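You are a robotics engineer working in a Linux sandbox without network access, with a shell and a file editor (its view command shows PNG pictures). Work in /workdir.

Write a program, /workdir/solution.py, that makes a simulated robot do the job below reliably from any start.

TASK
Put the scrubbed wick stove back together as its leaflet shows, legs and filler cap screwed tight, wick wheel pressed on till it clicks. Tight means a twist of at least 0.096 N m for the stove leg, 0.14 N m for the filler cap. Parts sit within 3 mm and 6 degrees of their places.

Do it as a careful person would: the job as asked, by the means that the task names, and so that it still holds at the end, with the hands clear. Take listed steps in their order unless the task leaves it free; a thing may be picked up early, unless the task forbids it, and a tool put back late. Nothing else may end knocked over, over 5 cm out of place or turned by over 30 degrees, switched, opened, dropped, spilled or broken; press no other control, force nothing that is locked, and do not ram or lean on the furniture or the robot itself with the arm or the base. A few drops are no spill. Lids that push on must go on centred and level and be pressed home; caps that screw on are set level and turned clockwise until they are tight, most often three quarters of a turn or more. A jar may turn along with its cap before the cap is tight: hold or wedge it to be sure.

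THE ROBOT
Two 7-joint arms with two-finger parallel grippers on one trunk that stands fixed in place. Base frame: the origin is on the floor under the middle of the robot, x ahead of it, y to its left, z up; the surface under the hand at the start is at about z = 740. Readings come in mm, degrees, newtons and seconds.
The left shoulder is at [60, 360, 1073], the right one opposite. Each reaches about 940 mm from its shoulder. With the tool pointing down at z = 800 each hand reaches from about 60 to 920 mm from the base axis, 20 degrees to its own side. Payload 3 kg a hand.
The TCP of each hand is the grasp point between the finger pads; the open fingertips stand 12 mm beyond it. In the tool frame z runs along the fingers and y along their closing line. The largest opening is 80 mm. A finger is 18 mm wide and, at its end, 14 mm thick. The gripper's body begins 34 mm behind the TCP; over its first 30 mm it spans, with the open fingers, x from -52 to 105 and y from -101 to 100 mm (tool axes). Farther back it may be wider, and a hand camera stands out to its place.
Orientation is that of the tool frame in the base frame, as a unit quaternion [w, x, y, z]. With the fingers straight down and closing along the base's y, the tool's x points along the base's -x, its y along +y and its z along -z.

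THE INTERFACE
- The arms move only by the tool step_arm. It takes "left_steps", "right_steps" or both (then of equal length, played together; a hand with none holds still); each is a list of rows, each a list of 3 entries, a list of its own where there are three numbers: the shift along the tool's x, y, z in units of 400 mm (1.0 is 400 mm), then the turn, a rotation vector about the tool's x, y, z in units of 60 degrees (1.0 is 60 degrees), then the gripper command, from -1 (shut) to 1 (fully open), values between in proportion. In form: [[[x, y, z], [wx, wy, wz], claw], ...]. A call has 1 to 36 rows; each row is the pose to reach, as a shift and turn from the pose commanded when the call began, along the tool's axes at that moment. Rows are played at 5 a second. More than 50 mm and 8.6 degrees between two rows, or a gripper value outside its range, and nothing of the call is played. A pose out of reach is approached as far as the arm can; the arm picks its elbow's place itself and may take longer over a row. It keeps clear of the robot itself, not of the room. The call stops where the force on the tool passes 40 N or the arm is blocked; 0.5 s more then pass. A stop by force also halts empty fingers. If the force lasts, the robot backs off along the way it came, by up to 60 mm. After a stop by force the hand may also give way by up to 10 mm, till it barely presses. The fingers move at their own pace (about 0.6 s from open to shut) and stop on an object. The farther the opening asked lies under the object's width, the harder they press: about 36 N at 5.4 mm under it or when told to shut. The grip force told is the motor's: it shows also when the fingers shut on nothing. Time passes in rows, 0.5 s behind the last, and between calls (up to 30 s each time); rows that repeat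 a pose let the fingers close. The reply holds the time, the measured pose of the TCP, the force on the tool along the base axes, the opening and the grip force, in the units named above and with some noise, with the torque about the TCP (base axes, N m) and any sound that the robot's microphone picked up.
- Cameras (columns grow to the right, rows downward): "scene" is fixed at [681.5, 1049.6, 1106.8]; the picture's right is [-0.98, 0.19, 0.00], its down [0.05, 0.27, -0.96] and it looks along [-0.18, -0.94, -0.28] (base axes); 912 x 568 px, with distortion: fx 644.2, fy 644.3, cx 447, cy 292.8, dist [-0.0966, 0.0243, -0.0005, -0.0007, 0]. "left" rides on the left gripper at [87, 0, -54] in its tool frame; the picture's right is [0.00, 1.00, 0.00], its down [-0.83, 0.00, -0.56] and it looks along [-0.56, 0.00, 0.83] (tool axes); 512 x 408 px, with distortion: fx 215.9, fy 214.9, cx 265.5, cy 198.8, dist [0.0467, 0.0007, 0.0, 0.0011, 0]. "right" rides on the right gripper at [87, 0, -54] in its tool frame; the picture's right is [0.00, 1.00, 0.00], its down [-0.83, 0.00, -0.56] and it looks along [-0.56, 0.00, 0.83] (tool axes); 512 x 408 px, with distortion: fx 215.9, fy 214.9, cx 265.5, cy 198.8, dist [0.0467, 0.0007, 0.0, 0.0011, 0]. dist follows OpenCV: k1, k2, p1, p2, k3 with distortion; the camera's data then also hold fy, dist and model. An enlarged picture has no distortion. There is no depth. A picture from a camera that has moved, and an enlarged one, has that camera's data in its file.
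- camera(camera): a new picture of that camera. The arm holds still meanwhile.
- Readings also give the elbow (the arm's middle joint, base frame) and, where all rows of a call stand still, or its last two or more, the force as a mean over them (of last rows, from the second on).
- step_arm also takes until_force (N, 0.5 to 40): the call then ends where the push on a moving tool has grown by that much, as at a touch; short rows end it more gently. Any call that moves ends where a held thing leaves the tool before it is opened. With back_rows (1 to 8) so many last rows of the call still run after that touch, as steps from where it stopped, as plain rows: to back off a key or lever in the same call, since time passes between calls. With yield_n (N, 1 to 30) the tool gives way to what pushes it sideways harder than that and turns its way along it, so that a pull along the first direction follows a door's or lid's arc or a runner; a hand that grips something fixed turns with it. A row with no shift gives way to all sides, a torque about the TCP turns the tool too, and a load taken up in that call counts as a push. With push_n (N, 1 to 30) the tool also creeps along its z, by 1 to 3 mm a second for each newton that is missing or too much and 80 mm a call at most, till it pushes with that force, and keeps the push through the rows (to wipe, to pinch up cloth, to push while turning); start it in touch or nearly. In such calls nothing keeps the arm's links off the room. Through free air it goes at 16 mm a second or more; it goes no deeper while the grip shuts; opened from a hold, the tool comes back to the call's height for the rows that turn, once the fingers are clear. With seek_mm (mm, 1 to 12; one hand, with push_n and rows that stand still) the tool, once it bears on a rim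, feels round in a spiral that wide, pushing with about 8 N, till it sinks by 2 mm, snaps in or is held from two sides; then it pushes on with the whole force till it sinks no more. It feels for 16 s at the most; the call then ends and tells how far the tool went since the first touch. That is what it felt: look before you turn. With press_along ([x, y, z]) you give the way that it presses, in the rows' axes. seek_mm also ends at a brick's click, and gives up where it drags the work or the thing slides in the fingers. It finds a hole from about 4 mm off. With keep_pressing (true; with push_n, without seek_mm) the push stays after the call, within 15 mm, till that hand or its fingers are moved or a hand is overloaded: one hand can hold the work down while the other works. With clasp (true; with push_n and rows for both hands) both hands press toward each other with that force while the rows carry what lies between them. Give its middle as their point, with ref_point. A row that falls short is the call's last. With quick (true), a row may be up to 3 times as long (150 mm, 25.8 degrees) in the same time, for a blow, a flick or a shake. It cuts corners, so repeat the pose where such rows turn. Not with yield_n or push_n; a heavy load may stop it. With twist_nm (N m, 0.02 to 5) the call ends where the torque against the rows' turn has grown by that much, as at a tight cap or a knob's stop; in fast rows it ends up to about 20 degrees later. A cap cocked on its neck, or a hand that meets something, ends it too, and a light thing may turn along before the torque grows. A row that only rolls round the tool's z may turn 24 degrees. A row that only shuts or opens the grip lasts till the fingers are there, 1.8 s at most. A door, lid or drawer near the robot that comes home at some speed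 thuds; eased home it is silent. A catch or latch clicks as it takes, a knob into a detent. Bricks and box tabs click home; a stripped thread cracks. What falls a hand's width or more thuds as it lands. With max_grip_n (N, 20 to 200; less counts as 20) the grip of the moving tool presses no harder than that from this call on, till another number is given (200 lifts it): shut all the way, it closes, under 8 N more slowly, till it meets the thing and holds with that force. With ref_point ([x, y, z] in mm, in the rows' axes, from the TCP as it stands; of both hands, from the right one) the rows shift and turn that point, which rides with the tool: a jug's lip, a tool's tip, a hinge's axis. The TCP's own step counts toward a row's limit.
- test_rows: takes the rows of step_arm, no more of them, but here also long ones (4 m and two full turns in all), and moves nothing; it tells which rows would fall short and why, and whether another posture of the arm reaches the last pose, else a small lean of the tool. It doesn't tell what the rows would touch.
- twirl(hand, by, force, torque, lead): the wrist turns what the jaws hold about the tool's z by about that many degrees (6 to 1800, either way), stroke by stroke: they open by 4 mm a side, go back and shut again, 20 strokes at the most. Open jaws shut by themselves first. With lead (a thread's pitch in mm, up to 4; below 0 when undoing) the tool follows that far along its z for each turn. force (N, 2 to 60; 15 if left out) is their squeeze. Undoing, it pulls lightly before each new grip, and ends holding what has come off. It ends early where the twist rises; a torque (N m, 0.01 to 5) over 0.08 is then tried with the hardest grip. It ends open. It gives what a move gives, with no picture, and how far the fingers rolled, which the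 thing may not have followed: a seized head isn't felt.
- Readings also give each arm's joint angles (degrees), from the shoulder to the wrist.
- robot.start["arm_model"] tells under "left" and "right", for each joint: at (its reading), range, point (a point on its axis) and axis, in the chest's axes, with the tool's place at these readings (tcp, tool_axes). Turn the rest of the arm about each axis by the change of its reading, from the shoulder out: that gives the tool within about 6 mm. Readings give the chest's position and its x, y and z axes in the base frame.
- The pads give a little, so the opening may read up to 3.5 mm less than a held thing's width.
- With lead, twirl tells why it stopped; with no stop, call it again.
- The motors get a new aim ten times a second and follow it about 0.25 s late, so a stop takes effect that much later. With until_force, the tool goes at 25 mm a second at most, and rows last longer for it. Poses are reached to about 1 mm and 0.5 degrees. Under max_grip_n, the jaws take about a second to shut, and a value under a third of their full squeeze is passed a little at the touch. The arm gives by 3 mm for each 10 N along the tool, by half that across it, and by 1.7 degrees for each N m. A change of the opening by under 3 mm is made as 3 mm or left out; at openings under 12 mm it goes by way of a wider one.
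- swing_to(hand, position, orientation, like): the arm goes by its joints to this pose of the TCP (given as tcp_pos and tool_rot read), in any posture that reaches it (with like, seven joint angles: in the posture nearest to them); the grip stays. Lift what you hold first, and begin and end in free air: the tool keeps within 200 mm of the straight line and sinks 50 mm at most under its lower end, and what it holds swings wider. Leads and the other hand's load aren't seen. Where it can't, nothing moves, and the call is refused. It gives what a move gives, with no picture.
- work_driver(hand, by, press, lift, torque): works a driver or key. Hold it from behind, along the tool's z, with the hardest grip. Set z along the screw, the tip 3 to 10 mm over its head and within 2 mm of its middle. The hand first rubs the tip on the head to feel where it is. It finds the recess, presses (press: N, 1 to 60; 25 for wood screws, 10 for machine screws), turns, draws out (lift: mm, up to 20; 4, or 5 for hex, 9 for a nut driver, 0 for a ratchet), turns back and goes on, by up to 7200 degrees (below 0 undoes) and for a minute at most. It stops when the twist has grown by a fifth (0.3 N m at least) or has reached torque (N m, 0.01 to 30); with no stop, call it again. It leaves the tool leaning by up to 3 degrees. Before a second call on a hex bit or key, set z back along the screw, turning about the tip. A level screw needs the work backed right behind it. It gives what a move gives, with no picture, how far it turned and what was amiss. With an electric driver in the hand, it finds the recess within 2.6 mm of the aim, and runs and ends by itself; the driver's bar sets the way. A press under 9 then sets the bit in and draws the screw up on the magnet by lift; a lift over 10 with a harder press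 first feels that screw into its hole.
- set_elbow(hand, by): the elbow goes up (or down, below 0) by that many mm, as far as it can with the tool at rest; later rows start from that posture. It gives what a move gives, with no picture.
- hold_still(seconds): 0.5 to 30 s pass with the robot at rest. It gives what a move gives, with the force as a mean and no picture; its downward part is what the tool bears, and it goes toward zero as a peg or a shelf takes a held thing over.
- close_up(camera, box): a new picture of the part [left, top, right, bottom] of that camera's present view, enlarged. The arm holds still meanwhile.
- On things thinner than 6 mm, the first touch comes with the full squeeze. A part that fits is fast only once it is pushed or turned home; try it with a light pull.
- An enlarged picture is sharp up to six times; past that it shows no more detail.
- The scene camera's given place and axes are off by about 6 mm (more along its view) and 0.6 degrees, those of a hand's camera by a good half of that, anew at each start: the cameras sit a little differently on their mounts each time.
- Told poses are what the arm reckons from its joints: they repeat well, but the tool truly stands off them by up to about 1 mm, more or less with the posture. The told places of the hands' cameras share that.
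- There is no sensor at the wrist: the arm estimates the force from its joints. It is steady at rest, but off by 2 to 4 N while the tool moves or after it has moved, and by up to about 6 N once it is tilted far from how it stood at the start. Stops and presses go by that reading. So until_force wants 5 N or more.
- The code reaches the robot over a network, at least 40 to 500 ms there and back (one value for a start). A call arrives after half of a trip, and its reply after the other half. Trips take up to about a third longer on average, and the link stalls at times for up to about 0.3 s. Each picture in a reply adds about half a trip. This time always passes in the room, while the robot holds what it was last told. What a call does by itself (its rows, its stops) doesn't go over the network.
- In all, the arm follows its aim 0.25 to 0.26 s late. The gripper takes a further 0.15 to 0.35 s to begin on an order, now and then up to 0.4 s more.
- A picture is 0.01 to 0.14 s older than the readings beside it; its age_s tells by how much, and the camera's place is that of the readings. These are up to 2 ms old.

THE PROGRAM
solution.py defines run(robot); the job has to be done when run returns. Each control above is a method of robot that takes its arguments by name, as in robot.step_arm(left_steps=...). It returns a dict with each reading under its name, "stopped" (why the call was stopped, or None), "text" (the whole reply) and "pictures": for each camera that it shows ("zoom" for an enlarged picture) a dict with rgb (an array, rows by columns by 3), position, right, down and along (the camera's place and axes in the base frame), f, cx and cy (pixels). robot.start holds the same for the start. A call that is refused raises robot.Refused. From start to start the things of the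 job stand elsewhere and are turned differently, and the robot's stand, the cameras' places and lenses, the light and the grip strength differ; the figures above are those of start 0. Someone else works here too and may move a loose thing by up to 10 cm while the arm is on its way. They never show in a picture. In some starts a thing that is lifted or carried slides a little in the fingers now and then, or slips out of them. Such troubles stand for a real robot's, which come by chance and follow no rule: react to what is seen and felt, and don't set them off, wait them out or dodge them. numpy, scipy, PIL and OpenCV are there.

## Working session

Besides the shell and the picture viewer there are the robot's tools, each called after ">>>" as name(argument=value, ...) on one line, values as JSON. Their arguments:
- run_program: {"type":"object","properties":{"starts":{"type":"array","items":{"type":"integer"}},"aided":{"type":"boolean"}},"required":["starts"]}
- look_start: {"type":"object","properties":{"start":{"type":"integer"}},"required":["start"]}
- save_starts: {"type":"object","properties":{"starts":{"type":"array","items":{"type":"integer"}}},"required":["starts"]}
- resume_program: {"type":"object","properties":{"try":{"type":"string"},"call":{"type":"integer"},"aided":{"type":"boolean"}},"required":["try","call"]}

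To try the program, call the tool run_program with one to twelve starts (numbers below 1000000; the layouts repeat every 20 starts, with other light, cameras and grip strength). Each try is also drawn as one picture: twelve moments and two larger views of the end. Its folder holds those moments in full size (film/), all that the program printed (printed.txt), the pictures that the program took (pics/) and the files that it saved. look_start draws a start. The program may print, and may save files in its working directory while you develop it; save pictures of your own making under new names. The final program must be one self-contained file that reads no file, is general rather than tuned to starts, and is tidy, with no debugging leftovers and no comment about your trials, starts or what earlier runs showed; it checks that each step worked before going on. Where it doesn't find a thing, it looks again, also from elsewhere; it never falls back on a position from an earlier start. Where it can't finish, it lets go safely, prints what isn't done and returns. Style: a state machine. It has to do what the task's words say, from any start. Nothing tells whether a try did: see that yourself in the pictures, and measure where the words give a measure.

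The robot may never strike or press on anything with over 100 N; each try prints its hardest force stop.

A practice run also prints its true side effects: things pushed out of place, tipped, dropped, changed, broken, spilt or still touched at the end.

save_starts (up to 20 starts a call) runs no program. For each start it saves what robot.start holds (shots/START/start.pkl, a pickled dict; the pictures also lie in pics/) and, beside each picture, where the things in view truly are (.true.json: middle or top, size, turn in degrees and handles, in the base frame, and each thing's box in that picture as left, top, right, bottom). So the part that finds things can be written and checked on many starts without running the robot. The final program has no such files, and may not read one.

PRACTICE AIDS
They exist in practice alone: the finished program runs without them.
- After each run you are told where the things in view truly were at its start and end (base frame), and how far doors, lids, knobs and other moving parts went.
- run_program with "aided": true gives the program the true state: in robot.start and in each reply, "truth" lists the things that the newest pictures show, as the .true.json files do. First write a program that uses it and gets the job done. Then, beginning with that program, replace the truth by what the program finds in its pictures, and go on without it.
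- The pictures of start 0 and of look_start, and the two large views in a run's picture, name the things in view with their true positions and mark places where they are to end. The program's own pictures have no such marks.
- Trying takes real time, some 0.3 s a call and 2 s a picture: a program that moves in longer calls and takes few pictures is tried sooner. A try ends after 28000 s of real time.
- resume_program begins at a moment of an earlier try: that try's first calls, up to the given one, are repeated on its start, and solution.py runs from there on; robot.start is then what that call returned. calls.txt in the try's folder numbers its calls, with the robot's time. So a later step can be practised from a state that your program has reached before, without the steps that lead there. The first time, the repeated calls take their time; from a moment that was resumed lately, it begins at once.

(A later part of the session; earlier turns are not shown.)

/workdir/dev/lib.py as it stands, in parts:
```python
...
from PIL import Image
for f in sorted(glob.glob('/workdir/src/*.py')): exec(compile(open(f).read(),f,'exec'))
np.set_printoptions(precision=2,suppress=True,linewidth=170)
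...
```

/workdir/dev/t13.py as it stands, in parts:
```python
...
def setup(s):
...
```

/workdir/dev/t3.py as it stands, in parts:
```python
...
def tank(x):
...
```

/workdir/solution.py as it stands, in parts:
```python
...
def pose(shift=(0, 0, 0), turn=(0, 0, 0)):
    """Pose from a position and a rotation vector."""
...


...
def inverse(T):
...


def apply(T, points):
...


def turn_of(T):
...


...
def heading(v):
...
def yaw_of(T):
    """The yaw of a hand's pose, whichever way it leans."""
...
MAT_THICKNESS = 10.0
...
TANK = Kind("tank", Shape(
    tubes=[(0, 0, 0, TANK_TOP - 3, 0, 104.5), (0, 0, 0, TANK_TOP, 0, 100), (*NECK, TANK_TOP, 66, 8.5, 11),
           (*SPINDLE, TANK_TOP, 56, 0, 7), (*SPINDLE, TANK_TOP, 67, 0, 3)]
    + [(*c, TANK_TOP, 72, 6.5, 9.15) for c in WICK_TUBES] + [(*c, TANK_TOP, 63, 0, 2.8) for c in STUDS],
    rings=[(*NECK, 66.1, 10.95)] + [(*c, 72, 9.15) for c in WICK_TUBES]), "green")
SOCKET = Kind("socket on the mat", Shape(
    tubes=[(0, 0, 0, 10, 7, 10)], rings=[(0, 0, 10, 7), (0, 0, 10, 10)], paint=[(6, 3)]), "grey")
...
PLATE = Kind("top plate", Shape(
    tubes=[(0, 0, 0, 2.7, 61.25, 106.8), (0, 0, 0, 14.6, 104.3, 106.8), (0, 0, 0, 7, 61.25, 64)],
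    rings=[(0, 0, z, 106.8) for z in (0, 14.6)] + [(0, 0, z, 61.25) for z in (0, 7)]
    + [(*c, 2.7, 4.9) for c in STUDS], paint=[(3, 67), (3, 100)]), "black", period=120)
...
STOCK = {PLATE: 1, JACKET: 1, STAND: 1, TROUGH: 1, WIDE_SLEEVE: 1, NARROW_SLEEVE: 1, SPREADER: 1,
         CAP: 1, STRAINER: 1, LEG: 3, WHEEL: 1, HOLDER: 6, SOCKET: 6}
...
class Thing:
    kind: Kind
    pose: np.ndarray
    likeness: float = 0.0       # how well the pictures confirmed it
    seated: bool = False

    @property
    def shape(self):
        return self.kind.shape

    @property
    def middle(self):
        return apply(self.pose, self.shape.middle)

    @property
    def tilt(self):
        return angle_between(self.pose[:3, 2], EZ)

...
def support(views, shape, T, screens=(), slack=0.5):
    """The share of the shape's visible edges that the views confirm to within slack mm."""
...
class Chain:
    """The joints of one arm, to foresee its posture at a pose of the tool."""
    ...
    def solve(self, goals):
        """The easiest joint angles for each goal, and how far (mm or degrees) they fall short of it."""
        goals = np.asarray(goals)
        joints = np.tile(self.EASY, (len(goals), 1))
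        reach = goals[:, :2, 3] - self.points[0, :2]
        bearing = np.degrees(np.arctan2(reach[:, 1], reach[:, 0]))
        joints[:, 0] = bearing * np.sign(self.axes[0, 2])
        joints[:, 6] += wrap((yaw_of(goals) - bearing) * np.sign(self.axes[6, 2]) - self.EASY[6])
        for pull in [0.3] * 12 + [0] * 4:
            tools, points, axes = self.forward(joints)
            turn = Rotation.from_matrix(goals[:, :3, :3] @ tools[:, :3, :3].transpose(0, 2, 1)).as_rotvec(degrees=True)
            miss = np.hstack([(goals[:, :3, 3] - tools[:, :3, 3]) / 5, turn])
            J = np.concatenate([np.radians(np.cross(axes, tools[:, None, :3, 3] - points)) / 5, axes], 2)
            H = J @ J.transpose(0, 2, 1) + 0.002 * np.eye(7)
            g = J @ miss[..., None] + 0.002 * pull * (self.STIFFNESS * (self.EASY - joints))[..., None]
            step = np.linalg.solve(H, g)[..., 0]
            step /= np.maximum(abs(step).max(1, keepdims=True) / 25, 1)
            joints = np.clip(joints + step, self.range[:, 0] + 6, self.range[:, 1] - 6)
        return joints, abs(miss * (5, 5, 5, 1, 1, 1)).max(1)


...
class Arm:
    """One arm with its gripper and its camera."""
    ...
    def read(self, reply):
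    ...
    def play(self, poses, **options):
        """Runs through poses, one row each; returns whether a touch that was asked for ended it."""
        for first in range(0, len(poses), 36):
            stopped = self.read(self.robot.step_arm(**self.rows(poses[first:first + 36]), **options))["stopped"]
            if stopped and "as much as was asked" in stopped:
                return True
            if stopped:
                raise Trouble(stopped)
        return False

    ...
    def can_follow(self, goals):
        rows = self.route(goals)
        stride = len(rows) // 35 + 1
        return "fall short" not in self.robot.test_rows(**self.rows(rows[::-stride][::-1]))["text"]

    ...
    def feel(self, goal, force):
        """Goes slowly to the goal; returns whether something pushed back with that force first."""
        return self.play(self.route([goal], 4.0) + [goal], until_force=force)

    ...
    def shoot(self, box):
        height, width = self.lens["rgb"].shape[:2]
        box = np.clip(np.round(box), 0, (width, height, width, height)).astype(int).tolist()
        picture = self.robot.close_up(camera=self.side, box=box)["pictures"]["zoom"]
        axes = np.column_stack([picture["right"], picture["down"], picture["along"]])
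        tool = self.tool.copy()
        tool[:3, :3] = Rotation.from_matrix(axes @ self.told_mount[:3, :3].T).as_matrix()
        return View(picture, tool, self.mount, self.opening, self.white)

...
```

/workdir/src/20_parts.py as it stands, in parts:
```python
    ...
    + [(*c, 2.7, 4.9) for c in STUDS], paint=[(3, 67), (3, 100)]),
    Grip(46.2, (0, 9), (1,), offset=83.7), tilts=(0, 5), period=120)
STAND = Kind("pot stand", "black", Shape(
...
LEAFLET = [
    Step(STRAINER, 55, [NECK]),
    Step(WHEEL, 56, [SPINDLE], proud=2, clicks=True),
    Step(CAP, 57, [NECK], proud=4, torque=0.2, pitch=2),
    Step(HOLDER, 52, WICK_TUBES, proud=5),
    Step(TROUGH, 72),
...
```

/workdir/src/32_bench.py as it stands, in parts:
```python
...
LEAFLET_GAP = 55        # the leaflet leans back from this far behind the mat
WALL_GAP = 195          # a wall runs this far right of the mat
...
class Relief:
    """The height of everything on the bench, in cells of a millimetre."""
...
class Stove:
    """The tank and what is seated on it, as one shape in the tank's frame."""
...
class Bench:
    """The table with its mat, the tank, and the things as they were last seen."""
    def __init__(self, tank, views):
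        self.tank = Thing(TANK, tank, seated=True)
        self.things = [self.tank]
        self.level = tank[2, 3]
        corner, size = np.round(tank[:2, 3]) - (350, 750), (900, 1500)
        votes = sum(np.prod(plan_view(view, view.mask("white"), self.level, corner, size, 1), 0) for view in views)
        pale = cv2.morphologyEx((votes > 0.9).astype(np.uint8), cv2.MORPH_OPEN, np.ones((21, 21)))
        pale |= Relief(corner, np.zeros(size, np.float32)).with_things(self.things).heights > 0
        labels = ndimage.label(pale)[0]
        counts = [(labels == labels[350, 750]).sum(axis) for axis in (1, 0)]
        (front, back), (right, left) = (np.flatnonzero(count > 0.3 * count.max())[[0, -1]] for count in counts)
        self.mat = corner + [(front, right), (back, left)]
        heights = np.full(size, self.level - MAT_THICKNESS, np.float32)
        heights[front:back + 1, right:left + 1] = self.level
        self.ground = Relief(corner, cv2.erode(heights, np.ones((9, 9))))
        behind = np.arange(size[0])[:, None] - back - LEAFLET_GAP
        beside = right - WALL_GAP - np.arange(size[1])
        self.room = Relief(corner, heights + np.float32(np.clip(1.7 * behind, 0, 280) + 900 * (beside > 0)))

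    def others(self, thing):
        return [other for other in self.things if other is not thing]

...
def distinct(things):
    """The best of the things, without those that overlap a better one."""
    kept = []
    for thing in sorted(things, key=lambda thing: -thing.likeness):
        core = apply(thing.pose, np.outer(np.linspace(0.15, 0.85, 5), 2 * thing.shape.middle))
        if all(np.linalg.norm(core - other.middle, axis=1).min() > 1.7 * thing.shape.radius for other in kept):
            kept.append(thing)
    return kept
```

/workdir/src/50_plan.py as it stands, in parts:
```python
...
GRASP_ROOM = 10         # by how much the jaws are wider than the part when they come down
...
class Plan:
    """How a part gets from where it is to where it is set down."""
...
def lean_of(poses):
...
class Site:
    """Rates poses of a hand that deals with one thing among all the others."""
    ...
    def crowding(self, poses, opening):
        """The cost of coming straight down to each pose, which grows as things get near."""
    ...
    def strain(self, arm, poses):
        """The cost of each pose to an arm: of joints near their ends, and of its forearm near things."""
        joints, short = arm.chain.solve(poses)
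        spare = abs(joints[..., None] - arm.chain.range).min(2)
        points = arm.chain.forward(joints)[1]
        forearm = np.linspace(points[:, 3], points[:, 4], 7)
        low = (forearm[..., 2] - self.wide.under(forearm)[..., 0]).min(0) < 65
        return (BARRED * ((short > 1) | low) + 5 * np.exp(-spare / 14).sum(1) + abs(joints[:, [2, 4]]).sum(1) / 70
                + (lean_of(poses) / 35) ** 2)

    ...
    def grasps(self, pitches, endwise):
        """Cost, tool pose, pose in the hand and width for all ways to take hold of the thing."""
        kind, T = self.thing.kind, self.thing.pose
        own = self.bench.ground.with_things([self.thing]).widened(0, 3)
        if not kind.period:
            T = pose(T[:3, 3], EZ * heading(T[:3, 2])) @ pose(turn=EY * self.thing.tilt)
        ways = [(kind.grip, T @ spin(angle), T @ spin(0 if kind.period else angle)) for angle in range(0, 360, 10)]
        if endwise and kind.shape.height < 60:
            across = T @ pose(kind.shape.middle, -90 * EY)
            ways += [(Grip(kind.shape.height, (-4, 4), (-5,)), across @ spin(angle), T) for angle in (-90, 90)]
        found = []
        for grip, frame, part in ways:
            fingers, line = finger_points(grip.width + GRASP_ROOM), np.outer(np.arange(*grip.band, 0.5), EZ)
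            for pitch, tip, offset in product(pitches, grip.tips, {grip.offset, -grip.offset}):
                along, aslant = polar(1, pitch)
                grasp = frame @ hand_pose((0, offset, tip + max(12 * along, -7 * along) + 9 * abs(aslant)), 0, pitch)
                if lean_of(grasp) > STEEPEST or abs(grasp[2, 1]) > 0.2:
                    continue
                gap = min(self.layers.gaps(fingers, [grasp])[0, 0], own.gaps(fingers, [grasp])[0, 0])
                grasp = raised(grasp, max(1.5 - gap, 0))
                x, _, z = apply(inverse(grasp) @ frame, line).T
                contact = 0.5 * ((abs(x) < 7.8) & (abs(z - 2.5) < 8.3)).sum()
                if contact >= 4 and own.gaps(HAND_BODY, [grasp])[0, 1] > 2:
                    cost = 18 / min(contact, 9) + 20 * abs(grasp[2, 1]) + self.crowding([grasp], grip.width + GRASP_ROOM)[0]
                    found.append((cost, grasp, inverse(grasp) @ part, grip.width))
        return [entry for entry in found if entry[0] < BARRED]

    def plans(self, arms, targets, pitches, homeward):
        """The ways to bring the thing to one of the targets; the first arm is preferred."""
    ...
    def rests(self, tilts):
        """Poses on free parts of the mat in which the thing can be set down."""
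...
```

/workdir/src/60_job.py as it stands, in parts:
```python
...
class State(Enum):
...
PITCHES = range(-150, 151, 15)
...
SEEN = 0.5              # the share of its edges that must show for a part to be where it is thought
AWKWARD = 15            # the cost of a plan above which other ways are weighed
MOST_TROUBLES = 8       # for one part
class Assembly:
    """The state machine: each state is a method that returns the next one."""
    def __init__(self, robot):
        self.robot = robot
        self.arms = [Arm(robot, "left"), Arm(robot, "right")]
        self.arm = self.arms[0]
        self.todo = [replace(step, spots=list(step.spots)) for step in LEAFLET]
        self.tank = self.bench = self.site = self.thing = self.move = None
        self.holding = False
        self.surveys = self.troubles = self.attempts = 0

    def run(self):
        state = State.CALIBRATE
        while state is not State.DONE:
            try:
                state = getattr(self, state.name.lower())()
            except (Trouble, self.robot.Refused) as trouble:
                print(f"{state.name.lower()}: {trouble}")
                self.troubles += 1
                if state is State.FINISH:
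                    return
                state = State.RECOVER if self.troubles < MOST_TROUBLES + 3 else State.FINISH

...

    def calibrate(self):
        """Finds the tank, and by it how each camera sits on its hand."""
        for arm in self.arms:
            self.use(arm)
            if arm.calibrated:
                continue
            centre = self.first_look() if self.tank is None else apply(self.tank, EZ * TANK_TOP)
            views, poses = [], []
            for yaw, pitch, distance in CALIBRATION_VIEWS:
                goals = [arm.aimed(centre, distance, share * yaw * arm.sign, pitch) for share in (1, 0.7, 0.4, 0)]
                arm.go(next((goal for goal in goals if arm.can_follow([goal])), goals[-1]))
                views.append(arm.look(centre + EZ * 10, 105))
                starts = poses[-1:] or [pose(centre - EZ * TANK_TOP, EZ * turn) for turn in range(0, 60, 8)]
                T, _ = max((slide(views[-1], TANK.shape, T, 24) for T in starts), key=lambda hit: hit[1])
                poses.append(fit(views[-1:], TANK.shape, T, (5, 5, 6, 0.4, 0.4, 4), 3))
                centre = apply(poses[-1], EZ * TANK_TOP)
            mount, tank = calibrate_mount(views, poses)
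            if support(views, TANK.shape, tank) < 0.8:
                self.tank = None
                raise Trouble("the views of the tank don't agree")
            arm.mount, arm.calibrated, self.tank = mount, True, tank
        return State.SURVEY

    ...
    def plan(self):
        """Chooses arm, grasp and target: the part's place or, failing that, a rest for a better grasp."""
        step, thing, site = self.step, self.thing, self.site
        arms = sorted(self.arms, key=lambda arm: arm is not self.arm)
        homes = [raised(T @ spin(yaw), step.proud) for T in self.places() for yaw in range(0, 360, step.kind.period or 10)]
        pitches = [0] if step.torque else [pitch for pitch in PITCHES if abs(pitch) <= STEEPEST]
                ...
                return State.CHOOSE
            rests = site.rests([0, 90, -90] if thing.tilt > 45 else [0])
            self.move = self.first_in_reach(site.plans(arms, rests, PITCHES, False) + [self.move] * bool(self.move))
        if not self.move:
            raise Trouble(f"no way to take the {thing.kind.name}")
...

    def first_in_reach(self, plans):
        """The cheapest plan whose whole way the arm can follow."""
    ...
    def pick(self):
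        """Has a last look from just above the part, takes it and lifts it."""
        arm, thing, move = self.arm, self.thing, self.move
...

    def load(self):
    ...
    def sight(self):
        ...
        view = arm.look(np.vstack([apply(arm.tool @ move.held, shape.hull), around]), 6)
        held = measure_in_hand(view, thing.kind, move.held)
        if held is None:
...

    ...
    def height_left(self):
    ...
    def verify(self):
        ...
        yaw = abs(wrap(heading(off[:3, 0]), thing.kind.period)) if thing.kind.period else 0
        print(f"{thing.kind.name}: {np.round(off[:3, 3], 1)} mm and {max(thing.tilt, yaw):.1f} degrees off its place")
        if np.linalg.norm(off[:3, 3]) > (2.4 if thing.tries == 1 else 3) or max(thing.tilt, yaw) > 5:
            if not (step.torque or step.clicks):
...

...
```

```bash
cd /workdir; python - <<'E'
p='src/50_plan.py'; s=open(p).read()
s=s.replace("+ (lean_of(poses) / 35) ** 2)","+ (lean_of(poses) / 34) ** 3)")
s=s.replace("cost = 18 / min(contact, 9) + 20 * abs(grasp[2, 1]) + self.crowding([grasp], grip.width + GRASP_ROOM)[0]",
"cost = 18 / min(contact, 9) + 20 * abs(grasp[2, 1]) + min(abs(pitch), 30) / 20\n                    cost += self.crowding([grasp], grip.width + GRASP_ROOM)[0]")
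open(p,'w').write(s)
p='src/60_job.py'; s=open(p).read()
s=s.replace('''            rests = site.rests([0, 90, -90] if thing.tilt > 45 else [0])
            self.move = self.first_in_reach(site.plans(arms, rests, PITCHES, False) + [self.move] * bool(self.move))
''','''            detours = site.plans(arms, site.rests([0]), PITCHES, False)
            self.move = self.first_in_reach(detours + [self.move] * bool(self.move))
        if not self.move and thing.tilt > 45:
            self.move = self.first_in_reach(site.plans(arms, site.rests([90, -90]), PITCHES, False))
''')
s=s.replace("AWKWARD = 15 ","AWKWARD = 18 ")
open(p,'w').write(s)
p='src/32_bench.py'; s=open(p).read()
old=s[s.index("    kept = []\n"):]
new='''    kept, cores = [], np.zeros((0, 3))
    for thing in sorted(things, key=lambda thing: -thing.likeness):
        core = apply(thing.pose, np.outer(np.linspace(0.1, 0.9, 7), 2 * thing.shape.middle))
        if (np.linalg.norm(core[:, None] - cores, axis=2) > 1.7 * thing.shape.radius).all():
            kept.append(thing)
            cores = np.vstack([cores, core])
    return kept
'''
s=s.replace(old,new); open(p,'w').write(s)
E
cat > dev/debug.py <<'E'


import pickle, time, base64, traceback, zlib
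np.set_printoptions(precision=2, suppress=True, linewidth=200)
LOG = open('log.txt', 'w'); META = []; SNAPS = []; RESUME = None
KINDS = {k.name: k for k in [TANK, *STOCK]}
def log(*a): print(*a, file=LOG, flush=True)
class Proxy:
    def __init__(s, robot): s.r, s.n, s.start, s.Refused, s.t = robot, 0, robot.start, robot.Refused, 0
    def __getattr__(s, name):
        def call(**k):
            s.n += 1
            try: r = getattr(s.r, name)(**k)
            except s.Refused as e: log(f'    #{s.n} {name} REFUSED {e}'); raise
            s.t = r.get('t', s.t)
            opts = {a: np.round(b, 2).tolist() if not isinstance(b, str) else b for a, b in k.items() if 'steps' not in a}
            if name == 'test_rows':
                if 'fall short' in r['text']: log(f'    #{s.n} test_rows', r['text'][:150].replace('\n', ' '))
            elif name != 'close_up':
                side = k.get('hand') or ('left' if 'left_steps' in k else 'right')
                extra = ' | '.join(l for l in r['text'].split('\n') if not l.startswith(('left', 'right', 't:', 'chest')))
                if r['stopped'] or extra.strip() or name != 'step_arm' or 'push_n' in k or k.get('until_force', 12) != 12:
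                    log(f"    #{s.n} {name} {opts} p{r[side+'_tcp_pos']} F{r[side+'_contact_force']} w{r[side+'_gripper_width']} {extra[:260]}")
            return r
        return call
def snap(A):
    d = dict(arms=[(a.mount, a.white, a.calibrated, a.claw, a.sounds, a.chain.__dict__, {k: (v if k != 'rgb' else v.shape) for k, v in a.lens.items()}) for a in A.arms], arm=A.arms.index(A.arm),
             todo=[(s.kind.name, list(s.spots)) for s in A.todo], simple={k: getattr(A, k) for k in ('tank', 'holding', 'surveys', 'troubles', 'attempts')})
    if A.bench:
        d['things'] = [(t.kind.name, t.pose, t.likeness, t.seated, t.tries) for t in A.bench.things]
        d['bench'] = (A.bench.level, A.bench.mat); d['thing'] = A.bench.things.index(A.thing) if A.thing in A.bench.things else None
    if A.move: d['move'] = dict(A.move.__dict__, arm=A.arms.index(A.move.arm))
    return pickle.dumps(d)
def restore(robot, blob):
    d = pickle.loads(blob); A = Assembly.__new__(Assembly); A.robot = robot; A.arms = []
    for side, (mount, white, cal, claw, sounds, chain, lens) in zip(('left', 'right'), d['arms']):
        c = Chain.__new__(Chain); c.__dict__.update(chain); keep = Chain.__init__
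        Chain.__init__ = lambda s, *a: s.__dict__.update(chain)
        robot.start.setdefault('pictures', {})[side] = dict(lens, rgb=np.zeros(lens['rgb']))
        a = Arm(robot, side); Chain.__init__ = keep
        a.mount, a.white, a.calibrated, a.claw, a.sounds = mount, white, cal, claw, sounds; A.arms.append(a)
    A.arm = A.arms[d['arm']]; A.__dict__.update(d['simple']); A.bench = A.site = A.thing = A.move = None
    A.todo = [replace(next(s for s in LEAFLET if s.kind.name == n), spots=sp) for n, sp in d['todo']]
    if 'things' in d:
        b = A.bench = Bench.__new__(Bench); b.things = [Thing(KINDS[n], *r) for n, *r in d['things']]; b.tank = b.things[0]
        b.level, b.mat = d['bench']; b.lay_out()
        A.thing = b.things[d['thing']] if d['thing'] is not None else None; A.site = Site(b, A.thing)
    if 'move' in d: A.move = Plan(**dict(d['move'], arm=A.arms[d['move']['arm']]))
    return A
def run(robot):
    P = Proxy(robot); first = State.CALIBRATE
    if RESUME: P.n, first = RESUME[0], State[RESUME[1]]
    A = restore(P, zlib.decompress(base64.b64decode(RESUME[2]))) if RESUME else Assembly(P)
    shoot = Arm.shoot
    def shoot2(s, box):
        v = shoot(s, box); META.append(dict(call=P.n, state=len(SNAPS) - 1, f=v.focal, cx=v.centre[0], cy=v.centre[1], tool=v.tool, mount=v.mount, opening=v.opening, white=v.white, side=s.side)); return v
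    Arm.shoot = shoot2
    G = globals(); mih, ts = measure_in_hand, Bench.track_stove
    def mih2(view, kind, held):
        r = mih(view, kind, held)
        if r is not None: log(f'    #{P.n} in hand: shift', (r - held)[:3, 3], 'turn', turn_of(r @ inverse(held)), 'support %.2f' % support([view], kind.shape, view.tool @ r))
        return r
    def ts2(s, views, screens, **k):
        b = s.tank.pose; r = ts(s, views, screens, **k)
        log('    stove', r, (s.tank.pose - b)[:2, 3], 'yaw %.2f' % heading(s.tank.pose[:3, 0]), 'support %.2f' % support(views, Stove(s.tank, s.things), s.tank.pose, screens, 1.0)); return r
    G['measure_in_hand'], Bench.track_stove = mih2, ts2
    pr = print
    def wrap_state(name):
        f = getattr(A, name)
        def g():
            SNAPS.append((P.n, name.upper(), snap(A))); t0 = time.time()
            pickle.dump((META, SNAPS), open('meta.pkl', 'wb'))
            log(f'[{len(SNAPS)-1}] #{P.n} t{P.t:.0f} {name.upper()}', A.thing.kind.name if A.thing and name not in ('choose', 'survey') else '')
            before = A.thing.pose.copy() if A.thing else None
            try: r = f()
            except (Trouble, P.Refused) as e: log('  !!!!', e); raise
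            except Exception: log(traceback.format_exc()); raise
            finally: pickle.dump((META, SNAPS), open('meta.pkl', 'wb'))
            th, m = A.thing, A.move
            if name == 'calibrate': log('    tank', A.tank[:3, 3], heading(A.tank[:3, 0]))
            if name == 'survey': log('   ', '; '.join(f'{t.kind.name[-7:]} {t.middle.round().astype(int).tolist()} {t.tilt:.0f} l{t.likeness:.2f}' for t in A.bench.things if not t.seated and t.kind is not SOCKET), f'{time.time()-t0:.0f}s')
            if name == 'locate': log('    at', th.middle, 'by', th.middle - apply(before, th.shape.middle), f'tilt {th.tilt:.1f} like {th.likeness:.2f} {time.time()-t0:.0f}s')
            if name == 'plan' and m: log(f'    {m.arm.side} cost {m.cost:.1f} yaw {yaw_of(m.grasp):.0f}>{yaw_of(m.release):.0f} lean {lean_of(m.grasp):.0f}>{lean_of(m.release):.0f} home {m.homeward} -> {r.name}')
            if name == 'pick': log('    last look', (th.pose - before)[:3, 3], 'width', A.arm.opening, 'joints', A.arm.joints.round())
            if name in ('seat', 'fasten'): log(f'    left {A.height_left():.1f} side', (A.arm.tool @ m.held - m.target)[:2, 3], 'F', A.arm.force)
            if name == 'verify':
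                rel = inverse(A.bench.tank.pose) @ th.pose; log('    sits', rel[:3, 3], f'tilt {th.tilt:.1f} support {support(A.views, th.shape, th.pose, A.bench.others(th), .8):.2f}')
            return r
        setattr(A, name, g)
    for s in State:
        if s is not State.DONE: wrap_state(s.name.lower())
    t0 = time.time(); A.run(first); log('END', P.t, round(time.time() - t0))
E
python - <<'E'
p='/workdir/src/32_bench.py'; s=open(p).read()
old=s[s.index("        (front, back), (right, left) ="):s.index("    def others(")]
new='''        self.mat = corner + np.transpose([np.flatnonzero(count > 0.3 * count.max())[[0, -1]] for count in counts])
        self.lay_out()

    def lay_out(self):
        """The ground that things rest on, and the room that the hands keep out of."""
        corner = self.mat[0] - 300
        (front, right), (back, left) = (self.mat - corner).astype(int)
        heights = np.full((back + 300, left + 300), self.level - MAT_THICKNESS, np.float32)
        heights[front:back + 1, right:left + 1] = self.level
        self.ground = Relief(corner, cv2.erode(heights, np.ones((9, 9))))
        rows, columns = np.indices(heights.shape, np.float32)
        leaflet = np.clip(1.7 * (rows - back - LEAFLET_GAP), 0, 280)
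        self.room = Relief(corner, np.float32(heights + leaflet + 900 * (columns < right - WALL_GAP)))

'''
s=s.replace(old,new); open(p,'w').write(s)
p='/workdir/src/60_job.py'; s=open(p).read()
s=s.replace('''    def run(self):
        state = State.CALIBRATE
''','''    def run(self, state=State.CALIBRATE):
''')
s=s.replace('''        print(f"{thing.kind.name}: {np.round(off[:3, 3], 1)} mm and {max(thing.tilt, yaw):.1f} degrees off its place")
''','''        print(f"{thing.kind.name}: {np.linalg.norm(off[:3, 3]):.1f} mm, {max(thing.tilt, yaw):.0f} degrees off")
''')
open(p,'w').write(s)
E
cat > dev/build.py <<'E'
import sys,glob,pickle,base64,zlib
src=''.join(open(f).read() for f in sorted(glob.glob('/workdir/src/*.py')))
if len(sys.argv)>1 and sys.argv[1]=='final': open('/workdir/solution.py','w').write(src); sys.exit()
dbg=open('/workdir/dev/debug.py').read()
if len(sys.argv)>2:
    n,name,blob=pickle.load(open(sys.argv[1]+'/meta.pkl','rb'))[1][int(sys.argv[2])]
    dbg=dbg.replace('RESUME = None',f'RESUME = ({n},{name!r},{base64.b64encode(zlib.compress(blob))!r})'); print('resume at call',n,name)
open('/workdir/solution.py','w').write(src+dbg)
E
python dev/build.py; python -c "import solution"; cat >> dev/t13.py <<'E'
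E
cat > dev/t14.py <<'E'
exec(open('/workdir/dev/t13.py').read().split('for s,kind in')[0])
b,A=setup(32); th=[t for t in b.things if t.kind is PLATE][0]; print(th.pose[:3,3],b.level)
site=Site(b,th); print(len(site.grasps([0],False)))
E
python dev/t14.py
```

```text
[631.87 316.96 748.11] 750.4353193005788
0
```

```bash
cd /workdir; sed -i 's/Grip(46.2, (0, 9), (1,)/Grip(46.2, (0, 12), (1,)/' src/20_parts.py; python dev/build.py
```

```text
(no output)
```

>>> run_program(starts=[0,4])

```text
start 0: the program ran to its end; ended at 103 s after 68 calls; force stops 0; side effects: none; picture: runs/015_start0/film.png
truly, at the start (base frame, mm): brass wick holder middle [534.0, 316.0, 770.0], turned -107.0 degrees; brass wick holder middle [570.0, 298.0, 770.0], turned 176.0 degrees; brass wick holder middle [510.0, 492.0, 760.0], turned -1.0 degrees; brass wick holder middle [458.0, 196.0, 770.0], turned 116.0 degrees; brass wick holder middle [426.0, 372.0, 760.0], turned 0.0 degrees; brass wick holder middle [519.0, 230.0, 770.0], turned -107.0 degrees; wick trough middle [525.0, -155.0, 762.0], turned -90.0 degrees; narrow flame sleeve middle [643.0, 227.0, 785.0], turned -118.0 degrees; wide flame sleeve middle [760.0, 154.0, 786.0], turned -113.0 degrees; chimney jacket middle [756.0, 5.0, 798.0], turned 93.0 degrees; flame spreader middle [495.0, -280.0, 762.0], turned -90.0 degrees; stove top plate middle [725.0, 421.0, 757.0], turned 89.0 degrees; pot stand middle [736.0, -364.0, 766.0], turned -4.0 degrees; fuel strainer middle [571.0, -273.0, 761.0], turned -128.0 degrees; stove leg middle [495.0, 350.0, 823.0], turned -90.0 degrees; stove leg middle [495.0, 400.0, 823.0], turned -90.0 degrees
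truly, at the end (base frame, mm): brass wick holder middle [534.0, 316.0, 770.0], turned -107.0 degrees; brass wick holder middle [570.0, 298.0, 770.0], turned 176.0 degrees; brass wick holder middle [510.0, 492.0, 760.0], turned -1.0 degrees; brass wick holder middle [458.0, 196.0, 770.0], turned 116.0 degrees; brass wick holder middle [426.0, 372.0, 760.0], turned 0.0 degrees; brass wick holder middle [519.0, 230.0, 770.0], turned -107.0 degrees; wick trough middle [525.0, -155.0, 762.0], turned -90.0 degrees; narrow flame sleeve middle [643.0, 227.0, 785.0], turned -118.0 degrees; wide flame sleeve middle [760.0, 154.0, 786.0], turned -113.0 degrees; chimney jacket middle [756.0, 5.0, 798.0], turned 93.0 degrees; flame spreader middle [495.0, -280.0, 762.0], turned -90.0 degrees; stove top plate middle [725.0, 421.0, 757.0], turned 89.0 degrees; pot stand middle [736.0, -364.0, 766.0], turned -4.0 degrees; fuel strainer middle [571.0, -273.0, 761.0], turned -128.0 degrees; stove leg middle [495.0, 350.0, 823.0], turned -90.0 degrees; stove leg middle [495.0, 400.0, 823.0], turned -90.0 degrees
survey: the right arm fell short
recover: the right arm fell short
recover: the right arm fell short
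recover: the right arm fell short
recover: the right arm fell short
recover: the right arm fell short
recover: the right arm fell short
recover: the right arm fell short
recover: the right arm fell short
recover: the right arm fell short
recover: the right arm fell short
not done: 1 x fuel strainer
not done: 1 x wick wheel
not done: 1 x filler cap
not done: 6 x wick holder
not done: 1 x wick trough
not done: 3 x leg
not done: 1 x narrow sleeve
not done: 1 x wide sleeve
not done: 1 x jacket
not done: 1 x flame spreader
not done: 1 x top plate
not done: 1 x pot stand

start 4: the program ran to its end; ended at 37 s after 29 calls; force stops 0; side effects: none; picture: runs/015_start4/film.png
truly, at the start (base frame, mm): brass wick holder middle [530.0, 188.0, 770.0], turned 39.0 degrees; brass wick holder middle [582.0, 188.0, 770.0], turned 168.0 degrees; brass wick holder middle [493.0, 210.0, 770.0], turned -90.0 degrees; brass wick holder middle [475.0, 95.0, 760.0], turned -142.0 degrees; brass wick holder middle [607.0, 114.0, 770.0], turned -136.0 degrees; brass wick holder middle [510.0, 240.0, 770.0], turned -138.0 degrees; wick trough middle [575.0, -255.0, 762.0], turned -90.0 degrees; narrow flame sleeve middle [768.0, -94.0, 785.0], turned 177.0 degrees; wide flame sleeve middle [793.0, 75.0, 786.0], turned 134.0 degrees; chimney jacket middle [775.0, -200.0, 798.0], turned -90.0 degrees; flame spreader middle [612.0, -378.0, 762.0], turned 156.0 degrees; stove top plate middle [754.0, 301.0, 757.0], turned -77.0 degrees; pot stand middle [799.0, -405.0, 766.0], turned -71.0 degrees; fuel strainer middle [480.0, -335.0, 751.0], turned -75.0 degrees; stove leg middle [545.0, 250.0, 823.0], turned -90.0 degrees; stove leg middle [545.0, 300.0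, 823.0], turned -90.0 degrees
truly, at the end (base frame, mm): brass wick holder middle [530.0, 188.0, 770.0], turned 39.0 degrees; brass wick holder middle [582.0, 188.0, 770.0], turned 168.0 degrees; brass wick holder middle [493.0, 210.0, 770.0], turned -90.0 degrees; brass wick holder middle [475.0, 95.0, 760.0], turned -142.0 degrees; brass wick holder middle [607.0, 114.0, 770.0], turned -136.0 degrees; brass wick holder middle [510.0, 240.0, 770.0], turned -138.0 degrees; wick trough middle [575.0, -255.0, 762.0], turned -90.0 degrees; narrow flame sleeve middle [768.0, -94.0, 785.0], turned 177.0 degrees; wide flame sleeve middle [793.0, 75.0, 786.0], turned 134.0 degrees; chimney jacket middle [775.0, -200.0, 798.0], turned -90.0 degrees; flame spreader middle [612.0, -378.0, 762.0], turned 156.0 degrees; stove top plate middle [754.0, 301.0, 757.0], turned -77.0 degrees; pot stand middle [799.0, -405.0, 766.0], turned -71.0 degrees; fuel strainer middle [480.0, -335.0, 751.0], turned -75.0 degrees; stove leg middle [545.0, 250.0, 823.0], turned -90.0 degrees; stove leg middle [545.0, 300.0, 823.0], turned -90.0 degrees
calibrate: the left arm fell short
recover: the left arm fell short
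recover: the left arm fell short
recover: the left arm fell short
recover: the left arm fell short
recover: the left arm fell short
recover: the left arm fell short
recover: the left arm fell short
recover: the left arm fell short
recover: the left arm fell short
recover: the left arm fell short
not done: 1 x fuel strainer
not done: 1 x wick wheel
not done: 1 x filler cap
not done: 6 x wick holder
not done: 1 x wick trough
not done: 3 x leg
not done: 1 x narrow sleeve
not done: 1 x wide sleeve
not done: 1 x jacket
not done: 1 x flame spreader
not done: 1 x top plate
not done: 1 x pot stand
finish: the left arm fell short
```

```bash
cd /workdir; head -20 runs/015_start0/log.txt | cut -c1-250; head -24 runs/015_start4/log.txt| cut -c1-250; cut -c1-220 runs/015_start4/calls.txt | head -22; cut -c1-220 runs/015_start0/calls.txt | sed -n 38,52p; ls runs/015_start4/pics
```

```text
[0] #0 t0 CALIBRATE 
    tank [554.93  45.54 749.36] 0.018096858255092295
[1] #28 t39 SURVEY 
  !!!! the right arm fell short
[2] #47 t76 RECOVER 
  !!!! the right arm fell short
[3] #49 t78 RECOVER 
  !!!! the right arm fell short
[4] #51 t80 RECOVER 
  !!!! the right arm fell short
[5] #53 t83 RECOVER 
  !!!! the right arm fell short
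[6] #55 t85 RECOVER 
  !!!! the right arm fell short
[7] #57 t88 RECOVER 
  !!!! the right arm fell short
[8] #59 t90 RECOVER 
  !!!! the right arm fell short
[9] #61 t92 RECOVER 
  !!!! the right arm fell short
[0] #0 t0 CALIBRATE 
    #4 test_rows left hand would fall short: row 6 (row 6: the arm is stretched; short by 8.0 mm and 1.0 degrees; no clear posture reaches the last pose from here; it 
    #5 test_rows left hand would fall short: row 6 (row 6: the arm is stretched; short by 8.0 mm and 1.0 degrees; no clear posture reaches the last pose from here; it 
    #6 test_rows left hand would fall short: row 6 (row 6: the arm is stretched; short by 8.0 mm and 1.0 degrees; no clear posture reaches the last pose from here; it 
    #7 test_rows left hand would fall short: row 6 (row 6: the arm is stretched; short by 8.0 mm and 1.0 degrees; no clear posture reaches the last pose from here; it 
  !!!! the left arm fell short
[1] #8 t10 RECOVER 
  !!!! the left arm fell short
[2] #10 t13 RECOVER 
  !!!! the left arm fell short
[3] #12 t16 RECOVER 
  !!!! the left arm fell short
[4] #14 t18 RECOVER 
  !!!! the left arm fell short
[5] #16 t21 RECOVER 
  !!!! the left arm fell short
[6] #18 t24 RECOVER 
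  !!!! the left arm fell short
[7] #20 t26 RECOVER 
  !!!! the left arm fell short
[8] #22 t28 RECOVER 
  !!!! the left arm fell short
[9] #24 t31 RECOVER 
  !!!! the left arm fell short
1 3.0 s step_arm
2 5.7 s step_arm
3 6.0 s close_up
4 6.3 s test_rows
5 6.5 s test_rows
6 6.7 s test_rows
7 6.9 s test_rows
8 9.7 s step_arm
9 12.0 s step_arm
10 13.3 s step_arm
11 14.8 s step_arm
12 15.9 s step_arm
13 17.4 s step_arm
14 18.5 s step_arm
15 20.0 s step_arm
16 21.1 s step_arm
17 22.6 s step_arm
18 23.7 s step_arm
19 25.2 s step_arm
20 26.1 s step_arm
21 27.6 s step_arm
22 28.5 s step_arm
38 59.3 s step_arm
39 62.4 s step_arm
40 62.5 s close_up
41 64.8 s step_arm
42 67.9 s step_arm
43 68.1 s close_up
44 70.4 s step_arm
45 73.5 s step_arm
46 73.6 s close_up
47 75.9 s step_arm
48 77.3 s step_arm
49 78.2 s step_arm
50 79.7 s step_arm
51 80.5 s step_arm
52 82.0 s step_arm
000_left.json
000_left.png
000_right.json
000_right.png
000_scene.json
000_scene.png
004_zoom.json
004_zoom.png
```

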